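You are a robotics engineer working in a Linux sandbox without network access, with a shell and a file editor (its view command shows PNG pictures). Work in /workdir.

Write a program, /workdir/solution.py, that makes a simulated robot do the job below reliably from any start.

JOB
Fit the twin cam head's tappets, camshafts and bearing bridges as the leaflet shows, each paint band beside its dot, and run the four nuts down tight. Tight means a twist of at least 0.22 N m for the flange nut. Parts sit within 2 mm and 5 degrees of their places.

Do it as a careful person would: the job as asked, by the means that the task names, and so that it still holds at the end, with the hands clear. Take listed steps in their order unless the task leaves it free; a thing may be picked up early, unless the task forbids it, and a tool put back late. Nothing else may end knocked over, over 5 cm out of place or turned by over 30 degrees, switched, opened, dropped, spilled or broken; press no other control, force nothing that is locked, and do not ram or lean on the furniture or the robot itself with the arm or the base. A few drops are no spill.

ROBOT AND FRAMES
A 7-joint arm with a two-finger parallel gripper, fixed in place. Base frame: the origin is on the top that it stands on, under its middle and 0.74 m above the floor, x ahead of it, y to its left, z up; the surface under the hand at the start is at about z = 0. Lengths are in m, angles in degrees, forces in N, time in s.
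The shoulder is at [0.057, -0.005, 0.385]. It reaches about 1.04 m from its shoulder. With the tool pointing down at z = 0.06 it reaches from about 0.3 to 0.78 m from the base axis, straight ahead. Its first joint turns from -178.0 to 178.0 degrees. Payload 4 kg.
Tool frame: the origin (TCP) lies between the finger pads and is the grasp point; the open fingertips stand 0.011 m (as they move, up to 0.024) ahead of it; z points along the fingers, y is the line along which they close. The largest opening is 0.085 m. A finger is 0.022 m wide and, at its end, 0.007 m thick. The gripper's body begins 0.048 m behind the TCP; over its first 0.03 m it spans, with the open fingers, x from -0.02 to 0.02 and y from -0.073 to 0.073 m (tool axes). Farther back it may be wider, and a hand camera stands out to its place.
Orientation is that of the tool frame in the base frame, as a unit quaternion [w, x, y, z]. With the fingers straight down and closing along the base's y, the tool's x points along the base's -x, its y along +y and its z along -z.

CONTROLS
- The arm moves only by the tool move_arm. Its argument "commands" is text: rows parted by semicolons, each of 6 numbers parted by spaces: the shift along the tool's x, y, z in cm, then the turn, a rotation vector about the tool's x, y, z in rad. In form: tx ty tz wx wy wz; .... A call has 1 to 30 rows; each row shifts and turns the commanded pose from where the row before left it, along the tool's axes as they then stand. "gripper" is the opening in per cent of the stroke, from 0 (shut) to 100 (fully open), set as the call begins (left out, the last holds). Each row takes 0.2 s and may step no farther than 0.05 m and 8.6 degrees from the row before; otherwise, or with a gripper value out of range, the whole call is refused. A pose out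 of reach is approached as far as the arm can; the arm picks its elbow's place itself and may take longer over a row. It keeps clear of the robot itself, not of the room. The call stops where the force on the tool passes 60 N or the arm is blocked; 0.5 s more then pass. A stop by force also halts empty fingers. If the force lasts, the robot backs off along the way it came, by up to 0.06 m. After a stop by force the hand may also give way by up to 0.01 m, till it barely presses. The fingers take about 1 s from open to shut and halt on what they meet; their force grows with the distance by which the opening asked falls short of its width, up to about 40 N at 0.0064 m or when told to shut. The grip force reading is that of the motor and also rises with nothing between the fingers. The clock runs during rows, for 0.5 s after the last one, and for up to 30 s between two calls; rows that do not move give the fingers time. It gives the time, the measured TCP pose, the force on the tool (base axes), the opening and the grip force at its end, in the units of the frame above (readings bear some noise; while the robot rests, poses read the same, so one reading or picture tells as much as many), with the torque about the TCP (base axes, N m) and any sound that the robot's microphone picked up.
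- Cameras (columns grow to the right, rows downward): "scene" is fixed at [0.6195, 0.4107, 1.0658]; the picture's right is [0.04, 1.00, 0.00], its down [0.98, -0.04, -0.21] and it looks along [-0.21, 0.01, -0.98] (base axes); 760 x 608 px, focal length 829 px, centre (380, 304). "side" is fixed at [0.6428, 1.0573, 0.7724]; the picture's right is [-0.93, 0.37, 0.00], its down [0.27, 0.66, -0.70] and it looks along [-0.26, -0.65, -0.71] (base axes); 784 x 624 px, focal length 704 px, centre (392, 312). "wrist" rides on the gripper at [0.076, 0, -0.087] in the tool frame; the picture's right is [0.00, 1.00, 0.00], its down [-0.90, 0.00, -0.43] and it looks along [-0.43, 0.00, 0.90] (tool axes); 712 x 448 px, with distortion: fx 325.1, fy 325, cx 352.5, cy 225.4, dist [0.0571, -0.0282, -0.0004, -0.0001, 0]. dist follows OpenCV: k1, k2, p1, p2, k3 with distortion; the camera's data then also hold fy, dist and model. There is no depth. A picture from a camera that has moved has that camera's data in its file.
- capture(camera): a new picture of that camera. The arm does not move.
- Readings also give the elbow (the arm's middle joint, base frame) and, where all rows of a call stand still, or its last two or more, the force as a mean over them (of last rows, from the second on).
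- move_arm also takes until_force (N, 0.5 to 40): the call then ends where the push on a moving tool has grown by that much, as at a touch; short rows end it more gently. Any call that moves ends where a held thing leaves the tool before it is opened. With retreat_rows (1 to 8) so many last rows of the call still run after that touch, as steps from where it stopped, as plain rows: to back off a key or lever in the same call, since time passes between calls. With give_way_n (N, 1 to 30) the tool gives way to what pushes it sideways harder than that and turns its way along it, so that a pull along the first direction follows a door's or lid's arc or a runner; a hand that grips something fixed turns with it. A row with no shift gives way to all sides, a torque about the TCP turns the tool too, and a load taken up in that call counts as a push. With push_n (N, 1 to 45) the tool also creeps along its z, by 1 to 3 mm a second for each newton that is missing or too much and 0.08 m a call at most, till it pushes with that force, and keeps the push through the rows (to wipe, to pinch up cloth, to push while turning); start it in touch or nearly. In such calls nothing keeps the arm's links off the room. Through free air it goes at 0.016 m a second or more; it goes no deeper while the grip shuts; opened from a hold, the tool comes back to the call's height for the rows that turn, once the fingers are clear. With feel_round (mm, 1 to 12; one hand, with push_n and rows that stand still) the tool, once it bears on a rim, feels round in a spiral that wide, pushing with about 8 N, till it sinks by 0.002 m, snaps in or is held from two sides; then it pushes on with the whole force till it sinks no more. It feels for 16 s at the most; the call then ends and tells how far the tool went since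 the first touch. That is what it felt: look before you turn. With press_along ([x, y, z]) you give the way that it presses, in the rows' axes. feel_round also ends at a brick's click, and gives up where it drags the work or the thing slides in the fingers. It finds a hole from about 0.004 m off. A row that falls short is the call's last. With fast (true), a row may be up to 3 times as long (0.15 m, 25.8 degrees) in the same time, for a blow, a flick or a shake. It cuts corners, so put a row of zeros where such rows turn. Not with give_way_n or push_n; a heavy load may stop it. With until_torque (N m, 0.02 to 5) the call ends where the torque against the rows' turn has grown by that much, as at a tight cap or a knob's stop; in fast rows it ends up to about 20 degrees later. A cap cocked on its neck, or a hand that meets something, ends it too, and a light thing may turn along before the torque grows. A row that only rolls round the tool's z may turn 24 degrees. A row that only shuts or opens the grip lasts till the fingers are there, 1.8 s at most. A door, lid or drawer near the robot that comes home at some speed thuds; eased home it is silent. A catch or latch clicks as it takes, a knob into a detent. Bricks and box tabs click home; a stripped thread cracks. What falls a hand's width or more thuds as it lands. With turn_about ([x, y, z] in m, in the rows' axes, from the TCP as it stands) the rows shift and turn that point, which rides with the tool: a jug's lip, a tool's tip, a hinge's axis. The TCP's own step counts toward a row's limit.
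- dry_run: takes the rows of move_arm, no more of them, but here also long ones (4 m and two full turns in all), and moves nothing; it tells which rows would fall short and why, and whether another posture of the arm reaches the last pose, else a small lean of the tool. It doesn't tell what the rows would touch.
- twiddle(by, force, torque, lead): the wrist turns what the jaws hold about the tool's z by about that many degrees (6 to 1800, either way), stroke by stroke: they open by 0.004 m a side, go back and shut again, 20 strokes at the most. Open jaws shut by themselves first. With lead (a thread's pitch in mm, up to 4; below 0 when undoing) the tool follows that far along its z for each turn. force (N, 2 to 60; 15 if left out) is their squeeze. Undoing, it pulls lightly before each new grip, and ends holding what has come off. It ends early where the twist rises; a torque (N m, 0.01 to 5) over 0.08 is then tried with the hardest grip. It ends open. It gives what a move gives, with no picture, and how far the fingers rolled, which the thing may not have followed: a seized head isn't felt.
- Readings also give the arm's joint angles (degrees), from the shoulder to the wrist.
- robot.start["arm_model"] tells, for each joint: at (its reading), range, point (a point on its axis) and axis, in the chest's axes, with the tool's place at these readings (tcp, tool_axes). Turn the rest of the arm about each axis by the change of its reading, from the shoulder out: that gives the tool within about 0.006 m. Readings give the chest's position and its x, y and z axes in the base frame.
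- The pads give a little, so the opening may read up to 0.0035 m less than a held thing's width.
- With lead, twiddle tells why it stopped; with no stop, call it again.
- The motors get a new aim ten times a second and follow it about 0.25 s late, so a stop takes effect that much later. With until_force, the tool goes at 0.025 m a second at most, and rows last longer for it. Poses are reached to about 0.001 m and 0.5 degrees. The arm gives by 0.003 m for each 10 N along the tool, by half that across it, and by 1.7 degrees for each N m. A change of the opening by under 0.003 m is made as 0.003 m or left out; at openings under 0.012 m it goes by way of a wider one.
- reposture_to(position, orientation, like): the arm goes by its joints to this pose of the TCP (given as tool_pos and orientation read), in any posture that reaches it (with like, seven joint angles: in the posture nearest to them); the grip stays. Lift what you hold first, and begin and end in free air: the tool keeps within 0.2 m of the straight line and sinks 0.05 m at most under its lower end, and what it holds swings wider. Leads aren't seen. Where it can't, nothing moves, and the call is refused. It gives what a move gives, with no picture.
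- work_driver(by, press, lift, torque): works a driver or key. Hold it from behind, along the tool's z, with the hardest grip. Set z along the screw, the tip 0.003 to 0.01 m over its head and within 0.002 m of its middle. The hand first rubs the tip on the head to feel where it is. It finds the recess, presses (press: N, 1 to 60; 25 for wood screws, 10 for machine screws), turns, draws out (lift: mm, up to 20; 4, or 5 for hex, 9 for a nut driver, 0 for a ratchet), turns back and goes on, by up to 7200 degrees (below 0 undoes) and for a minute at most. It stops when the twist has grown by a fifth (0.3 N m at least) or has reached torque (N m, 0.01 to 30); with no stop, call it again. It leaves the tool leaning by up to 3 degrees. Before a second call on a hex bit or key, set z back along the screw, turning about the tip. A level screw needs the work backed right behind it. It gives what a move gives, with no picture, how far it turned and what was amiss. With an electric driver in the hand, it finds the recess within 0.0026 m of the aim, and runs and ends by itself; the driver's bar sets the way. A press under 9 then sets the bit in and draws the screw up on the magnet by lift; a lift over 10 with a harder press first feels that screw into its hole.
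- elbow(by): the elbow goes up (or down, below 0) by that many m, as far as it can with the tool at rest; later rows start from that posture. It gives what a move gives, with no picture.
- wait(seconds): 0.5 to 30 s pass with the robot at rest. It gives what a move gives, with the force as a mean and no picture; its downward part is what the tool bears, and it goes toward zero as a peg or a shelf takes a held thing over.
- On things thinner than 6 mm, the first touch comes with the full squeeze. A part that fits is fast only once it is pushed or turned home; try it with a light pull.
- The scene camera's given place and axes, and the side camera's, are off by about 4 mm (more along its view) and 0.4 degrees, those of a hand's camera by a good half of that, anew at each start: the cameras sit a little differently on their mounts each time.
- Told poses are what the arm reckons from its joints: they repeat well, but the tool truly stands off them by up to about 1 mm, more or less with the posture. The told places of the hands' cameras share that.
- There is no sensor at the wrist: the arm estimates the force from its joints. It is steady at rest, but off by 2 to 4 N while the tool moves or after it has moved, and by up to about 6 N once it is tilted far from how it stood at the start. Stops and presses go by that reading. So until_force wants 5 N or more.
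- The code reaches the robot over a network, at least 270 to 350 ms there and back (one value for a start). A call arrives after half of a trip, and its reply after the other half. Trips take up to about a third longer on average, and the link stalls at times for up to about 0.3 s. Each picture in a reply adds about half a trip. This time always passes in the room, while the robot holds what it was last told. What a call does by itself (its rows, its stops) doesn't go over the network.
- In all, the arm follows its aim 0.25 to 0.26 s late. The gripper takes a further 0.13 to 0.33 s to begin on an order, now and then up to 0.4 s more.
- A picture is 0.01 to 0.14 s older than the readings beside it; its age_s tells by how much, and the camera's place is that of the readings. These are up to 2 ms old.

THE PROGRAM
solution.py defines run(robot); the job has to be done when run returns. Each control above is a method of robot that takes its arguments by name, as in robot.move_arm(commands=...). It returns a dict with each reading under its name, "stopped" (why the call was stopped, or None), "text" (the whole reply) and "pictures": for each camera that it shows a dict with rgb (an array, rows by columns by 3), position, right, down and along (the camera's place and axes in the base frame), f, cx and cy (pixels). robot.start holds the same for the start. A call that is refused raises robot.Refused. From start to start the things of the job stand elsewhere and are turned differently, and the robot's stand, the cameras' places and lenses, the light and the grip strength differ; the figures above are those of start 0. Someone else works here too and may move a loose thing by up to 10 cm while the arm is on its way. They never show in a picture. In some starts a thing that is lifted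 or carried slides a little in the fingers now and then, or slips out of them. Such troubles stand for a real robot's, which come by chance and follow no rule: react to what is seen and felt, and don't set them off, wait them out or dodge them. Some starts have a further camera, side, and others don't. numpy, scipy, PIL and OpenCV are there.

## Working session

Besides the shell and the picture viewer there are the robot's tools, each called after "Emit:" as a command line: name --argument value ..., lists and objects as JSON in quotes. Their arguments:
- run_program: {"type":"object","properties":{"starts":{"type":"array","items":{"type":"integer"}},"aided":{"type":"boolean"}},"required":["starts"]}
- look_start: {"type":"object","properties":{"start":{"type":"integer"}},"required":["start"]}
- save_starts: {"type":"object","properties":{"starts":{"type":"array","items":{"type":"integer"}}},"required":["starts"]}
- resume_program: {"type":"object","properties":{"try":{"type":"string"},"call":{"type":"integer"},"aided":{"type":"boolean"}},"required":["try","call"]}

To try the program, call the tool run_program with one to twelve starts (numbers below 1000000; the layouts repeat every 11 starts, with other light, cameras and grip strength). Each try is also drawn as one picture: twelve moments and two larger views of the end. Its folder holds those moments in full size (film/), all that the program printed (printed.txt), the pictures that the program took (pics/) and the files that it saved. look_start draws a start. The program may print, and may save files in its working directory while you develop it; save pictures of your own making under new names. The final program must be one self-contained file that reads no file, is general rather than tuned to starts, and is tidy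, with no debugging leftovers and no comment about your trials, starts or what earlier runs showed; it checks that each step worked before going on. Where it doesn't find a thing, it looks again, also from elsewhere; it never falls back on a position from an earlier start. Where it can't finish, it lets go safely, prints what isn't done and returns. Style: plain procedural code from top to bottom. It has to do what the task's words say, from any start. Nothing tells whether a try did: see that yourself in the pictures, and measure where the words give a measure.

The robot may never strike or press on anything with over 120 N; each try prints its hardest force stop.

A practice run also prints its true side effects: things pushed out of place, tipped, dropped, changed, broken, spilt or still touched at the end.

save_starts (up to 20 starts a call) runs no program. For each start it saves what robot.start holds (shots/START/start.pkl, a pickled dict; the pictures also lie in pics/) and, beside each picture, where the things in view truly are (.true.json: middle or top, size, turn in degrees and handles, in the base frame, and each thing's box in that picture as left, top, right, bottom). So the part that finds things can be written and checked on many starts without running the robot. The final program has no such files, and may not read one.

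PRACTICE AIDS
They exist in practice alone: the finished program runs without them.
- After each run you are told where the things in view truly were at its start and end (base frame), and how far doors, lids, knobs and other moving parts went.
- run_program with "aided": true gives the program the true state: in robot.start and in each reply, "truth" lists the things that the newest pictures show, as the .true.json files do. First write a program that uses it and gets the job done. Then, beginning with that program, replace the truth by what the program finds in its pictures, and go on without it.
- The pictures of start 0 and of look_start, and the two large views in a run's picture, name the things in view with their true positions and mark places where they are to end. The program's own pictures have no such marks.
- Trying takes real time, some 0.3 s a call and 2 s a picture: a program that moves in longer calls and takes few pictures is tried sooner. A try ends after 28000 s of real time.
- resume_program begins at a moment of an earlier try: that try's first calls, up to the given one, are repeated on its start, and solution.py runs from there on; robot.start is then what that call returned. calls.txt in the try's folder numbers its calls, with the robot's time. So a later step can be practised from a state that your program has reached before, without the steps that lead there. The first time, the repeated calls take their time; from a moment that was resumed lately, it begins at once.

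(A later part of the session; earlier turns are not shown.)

```bash
cd /workdir && sed -n 1,520p src/p3.py
```

```text
# ---------------------------------------------------------------- finding things

def viewpoint(target, distance, roll, sight=15 * DEG):
    """A pose in reach from which the hand camera sees the target at this angle to the fingers."""
    for lean in sorted(np.arange(-24, 60, 4) * DEG, key=abs):
        axes = attitude(heading(target - SHOULDER) + roll, lean * vec(np.cos(roll), -np.sin(roll)))
        pose = target - axes @ (CAMERA + distance * vec(-np.sin(sight), 0, np.cos(sight))), axes
        if in_reach(pose) and in_reach(aloft(pose)):
            break
    return drawn_in(pose)


def look_at(target, distance, roll=None):
    if roll is None:
        roll = np.clip(wrist_roll(), -140 * DEG, 140 * DEG)
    travel(aloft(viewpoint(target, distance, roll)))
    return snapshot()


def head_spots():
    """Where to look for the head, and from how far: high enough to clear the easel where it is a guess."""
    if world.head:
        yield world.head[0], 0.28
    seen = head_in(snapshot('scene'), vec(0.3, 0.2, 0), 0.65)
    if seen:
        yield seen[0], 0.28
    travel(at_height(arm.aim, 0.37))
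    for angle in (40, 0, 80, -40):
        yield 0.45 * spin(angle * DEG)[:, 0], 0.42


def find_head():
    """Look for the head where it was, then where the fixed camera has it, then everywhere."""
    for spot, distance in head_spots():
        for roll in (None, 0.0):
            cam = look_at(vec(*spot[:2], FACE), distance, roll)
            seen = head_in(cam, spot, 0.8 * distance)
            if seen:
                world.head = seen
                return True
    return False


def track_head(cam):
    """Update the head's pose from a picture. Tells whether it showed about where it was."""
    for free, spans in ((freedom(x=0.0004, y=0.0004, yaw=0.1 * DEG), (0.002, 0.0015, 0.0012)),
                        (FLAT, (0.005, 0.003, 0.002, 0.0012))):
        seen = fit('head', world.head, [cam], free, spans)
        if seen.count > 35 and seen.share > 0.6:
            world.head = seen.pose
            return True
    return False


def learn_camera():
    """Measure how the hand camera sits on its mount, and its colour cast, from three views of the head."""
    for _ in range(3):
        if not find_head():
            return False
        first = 1 if wrist_roll() > 0 else -1
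        cams = [look_at(world.head[0] + FACE * UP, 0.21, first * roll * DEG) for roll in (120, 0, -120)]
        mount = world.mount
        world.head = calibrate(world.head, cams)
        checks = [fit('head', world.head, [cam]) for cam in cams]
        if all(check.share > 0.65 and norm(check.shift[:3]) < 0.001 for check in checks):
            metal = np.nanmean([mean_colour(cam, around(world.head[0] + FACE * UP, 0.012)) for cam in cams], 0)
            world.balance = (metal.mean() / metal).astype(np.float32)
            return True
        world.mount = mount
    return False


def find_trays():
    """Note where the trays stand. One that the fixed camera misses is sought across the head from the other."""
    flat, places = plan_view(snapshot('scene'), vec(0.3, 0.15, TRAY_FLOOR), 0.8, 0.004)
    green, blue = (tray_in([flat], places, colour) for colour in ('green', 'blue'))
    middle = world.head[0]
    way = green[0][0] - middle if green else middle - blue[0][0] if blue else 0.3 * unit(np.cross(middle, UP))
    world.trays = {'green': middle + way, 'blue': blue[0][0] if blue else middle - way}
    across = unit(np.cross(world.trays['green'] - world.trays['blue'], UP))
    world.front = across * np.sign(across @ middle)


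def tour_of(stops):
    """Views of each stop, a spot, a distance and the kinds sought there, with the picture laid along the row both ways."""
    row = heading(world.trays['green'] - world.trays['blue'])
    return [(vec(*spot[:2], 0.02), distance, kinds, wrap(row - heading(spot - SHOULDER) + side * np.pi / 2))
            for side in (-1, 1) for spot, distance, kinds in stops[::side]]


def plan_tour():
    """The views that take in both trays and the table round the head."""
    green, blue = ((spot, 0.33, [kind for kind, part in PARTS.items() if part.tray == colour])
                   for colour, spot in world.trays.items())
    world.tour = tour_of([green, (world.head[0], 0.44, []), blue])


def wanted(kind):
    return sum(other == kind for other, _ in world.todo)


def survey(tour):
    """Take the views of a tour, and note the driver and the upright parts that are still wanted. Returns the pictures."""
    cams, found, driver = [], [], []
    open_wide()
    for spot, distance, kinds, roll in tour:
        cams.append(look_at(spot, distance, np.clip(roll, -150 * DEG, 150 * DEG)))
        cam = without(cams[-1], head_boxes())
        for kind in filter(wanted, kinds):
            found += parts_in(cam, kind, vec(*spot[:2], PARTS[kind].rest), 0.2)
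        driver = driver or driver_in(cam, spot, 0.22)
    world.loose, world.driver = [], driver or world.driver
    for thing in sorted(found, key=lambda thing: -thing.match):
        if all(norm(thing.pose[0] - other.pose[0]) > 0.014 for other in world.loose):
            world.loose.append(thing)
            world.homes.setdefault(thing.kind, thing.pose)
    return cams


def loose(kind):
    return [thing for thing in world.loose if thing.kind == kind]


def forget(thing):
    world.loose = [other for other in world.loose if other is not thing]


def loose_boxes():
    return [part for thing in world.loose for part in part_boxes(thing.kind, thing.pose)] + world.driver


# ---------------------------------------------------------------- finding a part that has strayed

def map_table(cams):
    """Note the table's free room, the trays, and the easel, which slopes up on the robot's side of the row."""
    flats, (places, *_) = zip(*[plan_view(without(cam, head_boxes()), world.head[0], 0.6, CELL) for cam in cams + world.before])
    now = flats[:len(cams)]
    behind = (places - world.trays['green']) @ world.front < -0.11
    easel = opened(behind & ~opened(bare_in(flats, places), 9), 15)
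    slope = places + np.minimum(depth_in(easel, CELL) / 0.55, 0.26)[..., None] * UP
    world.easel = slope[::2, ::2][easel[::2, ::2]]
    world.pans = [pan for pan in (tray_in(now, places, colour) for colour in ('green', 'blue')) if pan]
    world.places, world.room = places, depth_in(bare_in(now, places), CELL)


def plausible(spot):
    """Whether a part may have come to lie here: not far from the row of trays, in reach, and not on the easel."""
    one, other = world.trays.values()
    along, across = (spot - (one + other) / 2) @ np.c_[unit(other - one), world.front]
    easel = ((norm((world.easel - spot)[:, :2]) < 0.01) & (world.easel[:, 2] > 0.04)).any()
    return (abs(along) < norm(other - one) / 2 + 0.25 and abs(across) < 0.26 and (spot - SHOULDER) @ world.front > 0.1
            and 0.2 < norm((spot - SHOULDER)[:2]) < 0.84 and not easel)


def suspects(kind, cams, near):
    """Where the pictures seem to show a stray part of this kind, likeliest first."""
    shape, head = PARTS[kind].shape, world.head
    fitted = [part for other, place in world.fitted if other == kind for part in part_boxes(kind, compose(head, place))]
    cams = [without(cam, loose_boxes() + fitted) for cam in cams]
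    beside = [without(cam, head_boxes()) for cam in cams]
    low, high = {'camshaft': ((0.02, 0.035, 0.05, 0.065), (0.08, 0.095, 0.11, 0.125)),
                 'tappet': ((0.012,), (0.074,))}.get(shape, ((0.012,), (0.07, 0.09, 0.11)))
    patches = [(score, spot, views) for views, heights, half in ((beside, low, 0.65), (cams, high, 0.15)) for z in heights
               for score, spot in patches_of(kind, views, head[0] + z * UP, half)
               if plausible(spot) and (shape == 'camshaft' or (level_at(spot) > TRAY_RIM) == (z > FACE))]
    turns = [axes for axes in attitudes(kind) if shape in ('camshaft', 'tappet') or np.abs(axes[2]).max() > 0.98]
    spots, guesses = [], []
    for score, spot, views in sorted(patches, key=lambda patch: 0.15 * norm((patch[1] - near)[:2]) - patch[0]):
        if len(spots) < 6 and all(norm(spot - other) > 0.03 for other in spots):
            views = [cam for cam in views if np.isfinite(mean_colour(cam, around(spot, 0.01))).all()]
            guess = lying_at(kind, spot, sorted(views, key=lambda cam: norm(eye_of(cam)[0] - spot))[:3], turns)
            spots.append(spot)
            guesses.append((guess.score + 2 * score, middle_of(kind, guess.pose)))
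    return [spot for score, spot in sorted(guesses, key=lambda guess: -guess[0])[:3] if score > 0.9]


def close_views(kind, spot):
    """Pictures of a spot from four sides, each from as near as there is room for."""
    boxes, cams = loose_boxes() + head_boxes(), []
    points = np.vstack([surface_points(boxes), world.easel])
    ring = around(spot + 0.004 * UP, 0.005, 6)
    distances = (0.16, 0.19, 0.22, 0.26) if PARTS[kind].shape in ('tappet', 'nut') else (0.25, 0.3)
    open_wide()
    for roll in vec(135, 45, -45, -135) * (DEG if wrist_roll() > 0 else -DEG):
        for tool in (viewpoint(spot, distance, roll, sight * DEG) for sight in (32, 15) for distance in distances):
            seen = not hidden(compose(tool, arm.camera)[0], spot[None] + 0.004 * UP, boxes)[0]
            if seen and clearance(tool, STROKE, points) > 0.015 and reachable(tool):
                if not travel(aloft(tool)) or move(tool, until_force=12):
                    if arm.stopped:
                        return cams
                    break
                cam = snapshot()
                cams.append(without(cam, [part for part in boxes if hidden(eye_of(cam)[0], ring, [part]).any()]))
                break
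    return cams


def stances_of(kind):
    """The attitudes in which a part can rest, each with the number of quarter turns that it then still needs."""
    shape = PARTS[kind].shape
    if shape == 'camshaft':
        return [(abs(roll) / 60, turned([roll * DEG, 0, 0])) for roll in range(-180, 180, 10)]
    side = 100 if shape == 'nut' else 90
    turns = [(0, (0, 0, 0)), (1, (0, side, 0)), (1, (0, -side, 0)), (2, (0, 180, 0))]
    turns += [(2, (90, 0, 0)), (2, (-90, 0, 0))] * (shape == 'bridge')
    return [(rank, turned(vec(*turn) * DEG)) for rank, turn in turns]


def at_rest(kind, pose):
    """The pose set flat on what is under the part, if it nearly is; of a round part that leans, with y level."""
    shape, middle, axes = PARTS[kind].shape, middle_of(kind, pose), pose[1]
    if shape in ('tappet', 'nut') and abs(axes[2, 2]) < np.cos(15 * DEG):
        axes = spin(heading(axes[:, 2])) @ turned([0, tilt_of(axes), 0])
    for _, stance in stances_of(kind) * (shape != 'camshaft'):
        off = np.cross(axes @ stance[2], UP)
        if axes[2] @ stance[2] > np.cos((6 if shape == 'bridge' else 15) * DEG):
            flat = turned(unit(off) * np.arcsin(norm(off))) @ axes
            flat = middle - middle_of(kind, (0 * UP, flat)), flat
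            over = lowest_of(kind, flat) - level_at(middle)
            if abs(over) < 0.003:
                return raised(flat, -over)
    return pose[0], axes


def inspect(kind, spot, expected=None):
    """Look at a stray part from close by and note how it lies. Tells whether there is one."""
    shape, cams = PARTS[kind].shape, close_views(kind, spot)
    if len(cams) < 2:
        return False
    best = expected and lying_at(kind, spot, cams, [expected[1]])
    if not (best and shape in ('bridge', 'camshaft') and best.edges > 0.5):
        other = lying_at(kind, spot, cams, attitudes(kind))
        best = best if best and best.score > other.score - 0.04 else other
        if best.edges < (0.5 if shape == 'tappet' else 0.46) or best.hue < 0:
            return False
    pose = right_way_round(kind, best.pose, cams)
    fitted = [compose(world.head, place)[0] for other, place in world.fitted if other == kind]
    if pose is None or any(norm(point - best.pose[0]) < 0.008 for point in fitted):
        return False
    world.loose.append(SimpleNamespace(kind=kind, pose=at_rest(kind, pose), stray=True))
    return True


def turns_up(kind, cams, known, near):
    """Inspect what a survey shows of this kind besides the known parts. Tells whether the search is over."""
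    fresh = [thing for thing in loose(kind) if all(norm(thing.pose[0] - old.pose[0]) > 0.004 for old in known)]
    for thing in fresh:
        forget(thing)
    found = [inspect(kind, middle_of(kind, thing.pose)) for thing in fresh if plausible(thing.pose[0])]
    return any(found) or len(loose(kind)) >= wanted(kind) or any(inspect(kind, spot) for spot in suspects(kind, cams, near))


def find_part(kind, near):
    """Search for a further part of this kind: from the usual views, which show what has changed, then from others."""
    if not find_head():
        return
    known, usual = loose(kind), survey(world.tour)
    for cam, before in zip(usual, world.before):
        cam.before = before
    map_table(usual)
    if not turns_up(kind, usual, known, near):
        find_trays()
        spots = [near] + [(2 * spot + world.head[0]) / 3 for spot in world.trays.values()]
        turns_up(kind, survey(tour_of([(spot, 0.3, PARTS) for spot in spots])), known, near)


# ---------------------------------------------------------------- planning

def opening(kind):
    return PARTS[kind].width + PARTS[kind].play


def grips_of(thing, place):
    """Poses of the tool in the part's frame, each with the poses in which it can then be put, and with a price.

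    The hand leans sideways only on a camshaft. One that has rolled is turned back as far as the hand can lean.
    """
    part, roll = PARTS[thing.kind], np.arctan2(*thing.pose[1][2, 1:])
    shaft = part.shape == 'camshaft'
    leans = {(lean - roll, lean, np.clip(wrap(lean - roll), -most, most)) for lean in np.arange(-36, 37, 3) * DEG
             for most in (vec(36, 18) * DEG)[:1 + thing.stray]}
    variants = product(leans, (0, np.pi), (0, 0.007)) if shaft else [((0, 0, 0), 0, 0)]
    for pitch, ((turn, first, last), side, less) in product(np.arange(-24, 25, 3) * DEG, variants):
        lean, left = max(abs(first), abs(last)), wrap(last - turn)
        corner = (0.004 if part.shape == 'nut' else 0.011) * abs(np.sin(pitch)) + 0.017 * np.sin(lean)
        depth, axes = (part.bite - less - corner) / np.cos(lean), attitude(side, (pitch, 0))
        grip = compose(rolled(ORIGIN, turn), (vec(0.008 * shaft, 0, -depth) - tip_length(part.width) * axes[:, 2], axes))
        puts = turns_of(raised(rolled(place, left), max(0.014 * abs(np.sin(left)) - 0.008, 0)),
                        {'bridge': 2, 'camshaft': 1}.get(part.shape, 24))
        if depth > 0.003:
            yield grip, puts, 14 * np.hypot(pitch, lean) + 600 * less + 40 * abs(left)


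def turns_of(pose, count):
    return [spun(pose, k * 2 * np.pi / count) for k in range(count)]


def workable(tool):
    """Whether the pose is in reach with the wrist on the work's side of the shoulder, away from the wall."""
    return in_reach(tool) and in_reach(aloft(tool)) and abs(roll_of(tool)) < 160 * DEG and wrist_of(tool) @ world.front > 0.1


def room_at(tool, gap, points):
    return min(clearance(raised(tool, up), gap, points) for up in (0, 0.012, 0.025))


def reachable(tool):
    """Whether the arm can go down to this pose. One that is close to a refused pose is not asked for again."""
    if any(alike(tool, other, 0.006, 5 * DEG) for other in world.refused):
        return False
    if feasible(aloft(tool), backed(tool, 0.048), raised(tool, -0.005)):
        return True
    world.refused.append(tool)
    return False


def balks_at(tool):
    """How often the hand has come to grief in about this pose."""
    return sum(alike(tool, other, 0.012, 25 * DEG) for other in world.balked)


def clutter_round(thing, rims=True):
    """Points on all that the hand must keep clear of; round a stray part also the easel and the trays' rims."""
    edges = [box((centre * [1, 1, 0], axes), *ranges, (TRAY_FLOOR, TRAY_RIM)) for (centre, axes), (x, y, _) in world.pans
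             for s in (-1, 1) for ranges in (((-x, x), (s * y, s * y)), ((s * x, s * x), (-y, y)))]
    points = surface_points(loose_boxes() + head_boxes() + edges * (rims and thing.stray))
    return np.vstack([points, world.easel]) if thing.stray else points


def plan_for(thing, place):
    """The cheapest way to take a camshaft or an upright part and set it at the place on the head, or None."""
    kind, width = thing.kind, PARTS[thing.kind].width
    if PARTS[kind].shape != 'camshaft' and tilt_of(thing.pose[1]) > 3 * DEG:
        return None
    clutter, deck = clutter_round(thing), surface_points(deck_boxes(world.head))
    fingers, floor = corners_of(finger_boxes(ORIGIN, width)), level_at(thing.pose[0]) + 0.001
    symmetry = {'tappet': 24, 'nut': 6, 'bridge': 2, 'camshaft': 1}[PARTS[kind].shape]
    options, now = [], wrist_roll()
    for grip, places, price in grips_of(thing, place):
        takes = [(pose, compose(pose, grip)) for pose in turns_of(thing.pose, symmetry)]
        takes = [(pose, tool, roll_of(tool), price + 15 * balks_at(tool)) for pose, tool in takes
                 if workable(tool) and tool[0][2] + min(fingers @ tool[1][2]) > floor]
        puts = [(pose, raised(compose(world.head, compose(pose, grip)), PARTS[kind].short)) for pose in places if takes]
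        for put, tool in puts:
            if workable(tool):
                view = max(put[0][:2] @ (tool[1][:, 0] @ world.head[1])[:2], 0.0)
                roll = roll_of(tool)
                options += [(cost + 25 * view + 0.5 * (abs(first - now) + abs(roll - first)),
                             grip, take, take_tool, put, tool) for take, take_tool, first, cost in takes]
    rooms = {}
    for least in (0.004, 0.002, 0.0005):
        for _, grip, take, take_tool, put, put_tool in sorted(options, key=lambda option: option[0]):
            ends = take_tool, put_tool
            for tool, gap, points in zip(ends, (opening(kind), width + RELEASE), (clutter, deck)):
                if id(tool) not in rooms:
                    rooms[id(tool)] = room_at(tool, gap, points)
            if all(rooms[id(tool)] > least for tool in ends) and all(map(reachable, ends)):
                return SimpleNamespace(grip=grip, take=take, put=put)
    return None


def clasps_of(thing):
    """Where the jaws may close on a part as it lies: its pose, a frame in it whose y they close along, a width and a price.

    As a last resort a small part is taken across any level direction, though it may then shift in the jaws.
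    """
    part, across = PARTS[thing.kind], turned([90 * DEG, 0, 0])
    middle = middle_of(thing.kind, ORIGIN)
    if part.shape == 'camshaft':
        return [(thing.pose, (vec(0.008, 0, 0), turned([roll * DEG, 0, 0])), part.width, 0) for roll in range(0, 180, 10)]
    if part.shape == 'bridge':
        clasps = [(thing.pose, (middle + vec(x, 0, 0), axes), width, 450 * abs(x)) for x in (0, -0.046, 0.046)
                  for axes, width in ((EYE, part.width), (across, part.height))]
    else:
        point, width = (-0.0074 * UP, FLANGE) if part.shape == 'nut' else (middle, part.width)
        clasps = [(pose, (point, EYE), width, 0) for pose in turns_of(thing.pose, 12)[:6]]
        clasps.append((thing.pose, (middle, across), part.height, 0))
        for _, axes in turns_of((middle, thing.pose[1].T), 24)[:12]:
            span = (hull_of(thing.kind, ORIGIN) - middle) @ axes[:, 1]
            point = middle + axes @ vec(0, (span.max() + span.min()) / 2, 0.002)
            clasps.append((thing.pose, (point, axes), np.ptp(span), 40))
    return [clasp for clasp in clasps if abs(clasp[0][1][2] @ clasp[1][1][:, 1]) < 0.35]


def may_lean(ups):
    """Whether the hand may be held with each of these upward directions in its own frame; the camera is on its x side."""
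    x, y, z = np.moveaxis(ups, -1, 0)
    return (z < -np.cos(52 * DEG)) & (x > -np.sin(42 * DEG)) & (np.abs(y) < np.sin(42 * DEG))


def turning_grips(thing):
    """Ways to take a part as it lies and let it go in another attitude, or so near to one that it tips into it."""
    kind, shape = thing.kind, PARTS[thing.kind].shape
    tipping = {'tappet': {0: 20, 1: 20}, 'nut': {0: 40, 1: 10}}.get(shape, {})
    ends = [(rank, miss * DEG, stance @ turned([0, miss * DEG, 0])) for rank, stance in stances_of(kind)
            for miss in range(-40, 41, 10) if abs(miss) <= tipping.get(rank, 0)]
    prices, ups, soles = map(np.array, zip(*[(25 * rank + 10 * abs(miss), axes[2], lowest_of(kind, (0 * UP, axes)))
                                             for rank, miss, axes in ends]))
    floor = max(lowest_of(kind, thing.pose), level_at(middle_of(kind, thing.pose)) * (shape in ('tappet', 'nut'))) + 0.0012
    for pose, clasp, width, extra in clasps_of(thing):
        hand = corners_of(hand_boxes(ORIGIN, width))
        for axes in (clasp[1] @ attitude(side, (pitch * DEG, 0)) for side in (0, np.pi) for pitch in range(-180, 180, 10)):
            leans = tilt_of(-pose[1] @ axes) + np.arccos(np.clip(-ups @ axes[:, 2], -1, 1))
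            for along, depth in PAD_SPOTS if may_lean(pose[1][2] @ axes) else []:
                grip = clasp[0] - axes @ vec(along, 0, tip_length(width) - depth), axes
                tool, corners = compose(pose, grip), grip[0] + hand @ axes.T
                drops = np.maximum(soles + 0.001 - (corners @ ups.T).min(0), 0)
                costs = prices + extra + 3 * leans + 1000 * drops + 200 * abs(along) + 0.02 / depth + 15 * balks_at(tool)
                fits = may_lean(ups @ axes) & (drops < (0.007 if tipping else 0.0005))
                if pose[0][2] + min(corners @ pose[1][2]) > floor:
                    for k in sorted(np.flatnonzero(fits), key=costs.__getitem__)[:3]:
                        yield SimpleNamespace(price=costs[k], pose=pose, grip=grip, tool=tool, width=width, rank=ends[k][0],
                                              miss=ends[k][1], stance=((drops[k] - soles[k]) * UP, ends[k][2]))


def free_spots(near):
    """Places on the bare table, those first that leave the hand most room to lean either way."""
    places, room = world.places[::5, ::5].reshape(-1, 3), world.room[::5, ::5].ravel()
    merit = (np.minimum(room, 0.06) + 0.3 * np.minimum(norm(places - world.head[0]), 0.22)
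             - 0.3 * np.abs(norm(places - SHOULDER * [1, 1, 0]) - 0.45) - 0.06 * norm(places - near))
    return [places[k] for k in np.argsort(-merit) if room[k] > 0.028][:24]


def on_bare_table(points):
    columns, rows = ((points - world.places[0, 0])[:, :2] / CELL).round().astype(int).T
    return (np.take(world.room, rows * len(world.room) + columns, mode='clip') > 0.012).all()


def can_go_on(kind, pose, points):
    """Whether the hand could lean over a part that rests like this as its next quarter turn needs."""
    x, _, z = pose[1].T
    side = x if abs(z[2]) > 0.7 or kind == 'bridge' and abs(x[2]) < 0.7 else z
    tools = [attitude(heading(way * side), (-way * 45 * DEG, 0)) for way in (-1, 1)]
    tools = [(middle_of(kind, pose) - 0.018 * axes[:, 2], axes) for axes in tools]
    return any(workable(tool) and room_at(tool, opening(kind), points) > 0.006 and reachable(tool) for tool in tools)


def rests_for(kind, option, points):
    """Where there is room to set down a part that is gripped and turned as the option says: a camshaft on its cradles."""
    shaft = PARTS[kind].shape == 'camshaft'
    if shaft:
        rests = [(world.homes[kind][0], world.homes[kind][1] @ option.stance[1])] if kind in world.homes else []
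    else:
        stance = option.stance[0] - middle_of(kind, (0 * UP, option.stance[1])) * [1, 1, 0], option.stance[1]
        rests = [compose(frame, stance) for spot in free_spots(option.pose[0]) for frame in turns_of((spot, EYE), 12)]
    for rest in rests:
        tool = compose(rest, option.grip)
        if (workable(tool) and room_at(tool, option.width + RELEASE, points) > (0.002 if shaft else 0.008)
                and (shaft or on_bare_table(hull_of(kind, rest)) and (not option.rank or can_go_on(kind, rest, points)))):
            yield rest


def plan_aside(thing):
    """The cheapest way to set a part down nearer to upright, or where it can be turned so. None if there is none."""
    points, own = clutter_round(thing), surface_points(part_boxes(thing.kind, thing.pose))
    options = [option for option in sorted(turning_grips(thing), key=lambda option: option.price) if workable(option.tool)]
    for least, play, obstacles in ((0.002, 0.012, points), (0.0005, 0.007, clutter_round(thing, rims=False))):
        obstacles = obstacles[norm(obstacles - thing.pose[0]) < 0.25]
        roomy = (option for option in options if clearance(option.tool, option.width + play, own) > 0
                 and room_at(option.tool, option.width + play, obstacles) > least)
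        for option in islice(roomy, 1000 if PARTS[thing.kind].shape == 'camshaft' else 60):
            for rest in rests_for(thing.kind, option, points):
                if not reachable(option.tool):
                    break
                if reachable(compose(rest, option.grip)):
                    return SimpleNamespace(**vars(option), rest=rest, gap=option.width + play)
    return None


# ---------------------------------------------------------------- picking and placing

def holding():
    return world.held is not None and arm.gap > world.width - 0.005


def grasp(kind, pose, tool, widths, spare=0.003):
    """Lower the open jaws over a part, to within spare, and shut them. Tells whether they hold something this wide."""
    gap = arm.gap
    if lower_to(tool) < spare:
        set_jaws(0)
        if widths[0] - 0.0025 < arm.gap < widths[1] + 0.0025:
            world.kind, world.width, world.held = kind, arm.gap, compose(inverse(arm.pose), pose)
            return True
        set_jaws(gap)
    return False


def pick(thing, plan):
    """Take an upright thing as planned. Tells whether it is in the hand."""
    kind, pose, cams = thing.kind, plan.take, []
    free = freedom(x=0.005, y=0.005, z=0.0005, yaw=0.05 * (PARTS[kind].shape != 'tappet'))
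    if not travel(aloft(compose(pose, plan.grip))):
        return False
    for height in (0.028 + PARTS[kind].bite, 0.0):
        cams.append(snapshot())
        seen = fit(kind, pose, cams, free, (0.006, 0.003, 0.002, 0.0012), spin(heading(pose[1][:, 0])))
        if convincing(seen, cams[-1]) and norm(seen.shift[:3]) < 0.008:
            pose = at_height(seen.pose, pose[0][2]) if abs(seen.shift[2]) < 0.002 else seen.pose
        elif not thing.stray:
            return False
        if height and move(backed(compose(pose, plan.grip), height)):
            return False
    depth = plan.grip[0] @ plan.grip[1][:, 2] + tip_length(PARTS[kind].width)
    return grasp(kind, pose, compose(pose, plan.grip), [PARTS[kind].width] * 2, max(0.003, depth - 0.007))


def let_go():
    set_jaws(world.width + RELEASE)
    world.held = None
    move(backed(arm.aim, 0.04))


def set_down(tool):
    """Carry what is held to this pose of the tool and let go where it touches. Tells whether it was carried there."""
    if not travel(aloft(tool)) or not holding():
        return False
    hover_over(tool)
    lower_to(raised(tool, -0.004), 6)
```

```bash
cd /workdir && sed -n 520,832p src/p3.py
```

```text
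    lower_to(raised(tool, -0.004), 6)
    let_go()
    return True


def set_aside(thing):
    """Move a part that cannot be fitted as it lies. Returns the pose in which it was left, or None."""
    plan = plan_aside(thing)
    if not plan:
        world.balked.append(thing.pose)
        return None
    set_jaws(plan.gap)
    if travel(aloft(plan.tool)):
        hover_over(plan.tool)
        if grasp(thing.kind, plan.pose, plan.tool, (NUT_HEIGHT, plan.width)):
            if set_down(compose(plan.rest, inverse(world.held))):
                return compose(plan.rest, (0 * UP, turned([0, -plan.miss, 0])))
            if not holding():
                return None
            set_down(plan.tool)
    world.balked.append(plan.tool)
    return None


def measure_held(cam):
    """Update where the part sits in the fingers: a little to one side, or lower down if it has slid."""
    pose = compose(cam.tool, world.held)
    along, across = pose[1][:, 0], cam.tool[1][:, 1]
    slides = np.array([backed(cam.tool, -by)[0] for by in np.arange(0, 0.016, 0.0005)]) - cam.tool[0]
    slid, least = ranked(world.kind, [pose], [cam], slides)[0].pose, 0.7
    for guess, free in ((pose, freedom(x=0.002, y=0.0003, z=0.0005, pitch=0.005)), (slid, freedom(y=0.0003, z=0.002))):
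        seen = fit(world.kind, guess, [cam], free, (0.002, 0.0015, 0.0012), np.c_[along, across, np.cross(along, across)])
        if seen.count > 14 and seen.share > least and abs(seen.shift[0]) < 0.0013:
            world.held = compose(inverse(cam.tool), seen.pose)
            return
        least = min(least, max(seen.share + 0.2, 0.55))


def tool_for(put):
    return compose(compose(world.head, put), inverse(world.held))


def insert(plan):
    """Lower the held part into its place on the head. Tells whether it went far enough to be let go."""
    part = PARTS[world.kind]
    for _ in range(3):
        if not travel(aloft(tool_for(plan.put))) or not holding():
            return False
        cam = snapshot()
        measure_held(cam)
        if not track_head(cam):
            if find_head():
                continue
            return False
        if move(raised(tool_for(plan.put), part.entry + 0.016)) or not holding():
            return False
        if not track_head(snapshot()):
            continue
        goal = at_height(tool_for(plan.put), compose(plan.put, plan.grip)[0][2] + part.short)
        lower_to(raised(tool_for(plan.put), part.entry + 0.005), 8)
        for push in (lambda: lower_to(goal, 8), lambda: lower_to(goal, 18), lambda: measure_held(snapshot()), feel_in):
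            if not holding():
                return False
            push()
            if arm.pose[0][2] < max(tool_for(plan.put)[0][2], goal[0][2]) + part.slack:
                return True
    return False


def height_over(kind, place):
    """How far a part stands above its place on the head, or None if it does not show there."""
    cam = snapshot()
    world.fitted.append((kind, place))
    track_head(cam)
    world.fitted.pop()
    seen = fit(kind, compose(world.head, place), [cam], freedom(x=0.0003, y=0.0003, z=0.005), (0.006, 0.003, 0.002, 0.0012))
    return seen.shift[2] if seen.count > 15 and seen.share > 0.55 else None


def press(kind, place):
    """Press on a part's place with the shut fingers. Returns how far above that place they meet something."""
    position, axes = compose(world.head, place)
    position = position + UP * (tip_length(0) + PARTS[kind].width / 2 * (PARTS[kind].shape == 'camshaft'))
    tool = min(turns_of((position, attitude(heading(axes[:, 0]))), 2), key=lambda tool: abs(roll_of(tool)))
    set_jaws(0)
    if not travel(aloft(tool)):
        return None
    hover_over(tool)
    over = lower_to(raised(tool, -0.008), 16) - 0.008
    move(raised(arm.aim, 0.04))
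    return over


def seated(kind, place):
    """Whether the part is seen at its place, or else felt or seen there once it has been pressed down."""
    for measure in (height_over, press, height_over):
        over = measure(kind, place)
        if over is not None and -0.003 < over < 0.0016:
            return True
    return False


# ---------------------------------------------------------------- the nuts

def find_nut(guess):
    """Where the nut stands on its stud and how its flats are turned, or None."""
    cam = snapshot()
    turns = [spun(guess, yaw * DEG) for yaw in range(0, 60, 6)]
    guess = ranked('nut', turns, [cam], grid_of((0.009, 0.009, 0), (0.0005, 0.0005, 1)))[0].pose
    seen = fit('nut', guess, [cam], freedom(x=0.002, y=0.002, yaw=0.2), (0.0015, 0.0012, 0.001))
    return seen.pose if seen.count > 20 and seen.share > 0.6 and looks_like('nut', seen.pose, cam) else None


def find_nut_again(place, height):
    """Find the head anew, which may have been dragged along, and look for the nut on its stud."""
    if not find_head():
        return None
    tool = grip_on(at_height(compose(world.head, place), height))
    travel(aloft(tool))
    move(raised(tool, 0.012))
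    return find_nut(at_height(compose(world.head, place), height))


def grip_on(nut):
    """The tool's pose on two flats of the nut, with the wrist wound back for a stroke."""
    yaw = yaw_and_lean(arm.aim[1])[0] + ROLL - wrist_roll()
    yaw -= (yaw - heading(nut[1][:, 0])) % (60 * DEG)
    return nut[0] + UP * (tip_length(PARTS['nut'].width) - PARTS['nut'].bite), attitude(yaw)


def on_flats():
    return abs(arm.gap - 0.0129) < 0.0009


def stroke():
    """Turn the gripped nut as far as the wrist goes. Tells whether it resisted till its corners spread the jaws."""
    if roll_by(-ROLL - wrist_roll(), -0.001, until_torque=0.22):
        for _ in range(10):
            if on_flats() and wrist_roll() > -ROLL - 10 * DEG:
                roll_by(-4 * DEG, 0)
    return not on_flats() and arm.gap > PARTS['nut'].width


def nudge_back(home):
    """The strokes drag the loose head along a little: bring the gripped nut back towards this place of the tool."""
    drift = (arm.pose[0] - home) * [1, 1, 0]
    if norm(drift) > 0.003 and on_flats():
        move((arm.aim[0] - unit(drift) * min(norm(drift), 0.008), arm.aim[1]), step=0.003)


def run_down(place):
    """Turn the nut down its stud, stroke by stroke, and tighten it. Tells whether it is tight; None if it is not there."""
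    nut, deeper, tight = compose(world.head, place), 0.0, False
    if not (world.berth and alike(world.berth, world.head, 0.02, 10 * DEG)):
        world.berth = world.head
    set_jaws(opening('nut'))
    travel(aloft(grip_on(nut)))
    for _ in range(20):
        roll_by(roll_of(grip_on(nut)) - wrist_roll(), 0.005)
        nut = find_nut(nut) or find_nut_again(place, nut[0][2])
        if nut is None:
            return None
        move(raised(grip_on(nut), -deeper))
        set_jaws(0)
        if on_flats():
            before, start, home = wrist_roll(), arm.pose[0], arm.pose[0] + compose(world.berth, place)[0] - nut[0]
            tight = stroke()
            nudge_back(home)
            angle = wrist_roll() - before
            nut = nut[0] + (arm.pose[0] - start) * [1, 1, 0], nut[1]
            nut = spun(at_height(nut, max(nut[0][2] + PITCH * angle / (2 * np.pi), NUT_TOP)), angle)
        if not tight and not on_flats():
            deeper += 0.0008 if arm.gap < PARTS['nut'].width else -0.0008
        set_jaws(opening('nut'))
        if tight:
            break
    move(raised(arm.aim, 0.035))
    return tight


# ---------------------------------------------------------------- the job

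def steps():
    """The leaflet's steps: each part and its place on the head."""
    sides = ('inlet', CAM_LINE), ('exhaust', -CAM_LINE)
    for side, y in sides:
        for x in BORES:
            yield side + ' tappet', (vec(x, y, TAPPET_TOP), EYE)
    for side, y in sides:
        yield side + ' camshaft', (vec(0, y, SADDLE), EYE)
    for x in (-PEDESTAL, PEDESTAL):
        yield 'bridge', (vec(x, 0, BRIDGE_TOP), spin(90 * DEG))
    for x in (-PEDESTAL, PEDESTAL):
        for y in (-STUD_LINE, STUD_LINE):
            yield 'nut', (vec(x, y, STUD_TOP - LEAD_IN + NUT_HEIGHT), EYE)


def step_at(thing):
    """The step whose place the part is already in, though perhaps not all the way down, or None."""
    part = PARTS[thing.kind]
    period, tilt = vec(*{'bridge': (180, 8), 'camshaft': (360, 4.5)}.get(part.shape, (1, 8))) * DEG
    for step in world.todo:
        offset, axes = compose(inverse(compose(world.head, step[1])), thing.pose)
        if (step[0] == thing.kind and norm(offset[:2]) < 0.003 and abs(wrap(heading(axes[:, 0]), period)) < 5 * DEG
                and tilt_of(axes) < tilt and (-0.01 if part.shape == 'nut' else -0.004) < offset[2] < part.entry):
            return step
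    return None


def next_part(kind):
    """Of the loose parts of this kind, one that has given least trouble: a stray first, else the nearest to the head."""
    return min(loose(kind), key=lambda thing: (sum(norm(tool[0] - thing.pose[0]) < 0.035 for tool in world.balked) // 2,
                                               not thing.stray, norm(thing.pose[0] - world.head[0])))


def secure(step, height):
    """See that a part at its place is seated, or run a nut down from this height, and tick the step off if it is there."""
    kind, place = step
    firm = run_down(at_height(place, height)) if kind == 'nut' else seated(kind, place) or None
    if firm is not None:
        world.fitted.append((kind, at_height(place, NUT_TOP) if kind == 'nut' else place))
        world.todo = [other for other in world.todo if other is not step]
        world.untightened += [step] * (not firm)


def deliver(thing, plan):
    """Fit the held part, or take it back if it will not go in. Returns its pose if it was left at its place.

    A camshaft that has once been out of hand may have rolled, and is not ticked off before it has been inspected.
    """
    tool, step = arm.pose, world.todo[0]
    inserted = insert(plan)
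    if inserted:
        let_go()
    elif holding():
        world.balked.append(tool)
        set_down(tool)
    world.held, rest = None, compose(world.head, plan.put)
    if norm((arm.pose[0] - rest[0])[:2]) > 0.03:
        return None
    if PARTS[thing.kind].shape != 'camshaft' or inserted and not thing.stray:
        secure(step, step[1][0][2])
    return rest


def fit_part(kind):
    """Fetch a part of this kind and fit it at the next place. Tells whether that worked."""
    count = wanted(kind)
    if not loose(kind):
        find_part(kind, world.trays[PARTS[kind].tray])
    for _ in range(14):
        if not loose(kind):
            break
        thing = next_part(kind)
        forget(thing)
        if step_at(thing):
            secure(step_at(thing), thing.pose[0][2])
        if wanted(kind) < count:
            return True
        if abs(arm.gap - opening(kind)) > 0.002:
            set_jaws(opening(kind))
        world.refused, near, rest = [], middle_of(kind, thing.pose), None
        plan = plan_for(thing, world.todo[0][1])
        if plan and pick(thing, plan):
            rest, near = deliver(thing, plan), arm.pose[0]
        elif plan:
            world.balked.append(compose(plan.take, plan.grip))
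        elif world.places is not None:
            rest = set_aside(thing)
            near = middle_of(kind, rest) if rest else arm.pose[0] if world.held else near
        world.held = None
        if wanted(kind) < count:
            return True
        if not (rest and inspect(kind, middle_of(kind, rest), rest)):
            find_part(kind, near * [1, 1, 0])
    return False


def do_job():
    if not learn_camera():
        return
    find_trays()
    plan_tour()
    shape = None
    while world.todo:
        kind = world.todo[0][0]
        if PARTS[kind].shape != shape:
            shape, world.before = PARTS[kind].shape, survey(world.tour)
        if not fit_part(kind):
            return


def run(robot):
    arm.robot, arm.bias = robot, np.zeros(3)
    take_reading(robot.start)
    camera = told_pose(robot.start['pictures']['wrist'])
    arm.camera = CAMERA, arm.pose[1].T @ camera[1]
    arm.bias = arm.pose[0] - compose(camera, inverse(arm.camera))[0]
    take_reading(robot.start)
    reset_aim()
    vars(world).update(todo=list(steps()), untightened=[], head=None, berth=None, fitted=[], loose=[], driver=[], trays={}, pans=[], homes={},
                       front=None, tour=[], before=[], balked=[], refused=[], easel=np.zeros((0, 3)), places=None, room=None,
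                       kind=None, width=0.0, held=None, mount=(np.zeros(3), EYE), balance=np.ones(3, np.float32))
    try:
        do_job()
    except robot.Refused as refusal:
        print('The robot refused a call: %s' % refusal)
    if holding():
        lower_to(at_height(arm.aim, 0.02))
        let_go()
    move(at_height(arm.aim, 0.25))
    for kind, place in world.untightened + world.todo:
        print('Not done: the %s at x = %.0f mm, y = %.0f mm on the head.' % (kind, *1000 * place[0][:2]))
```

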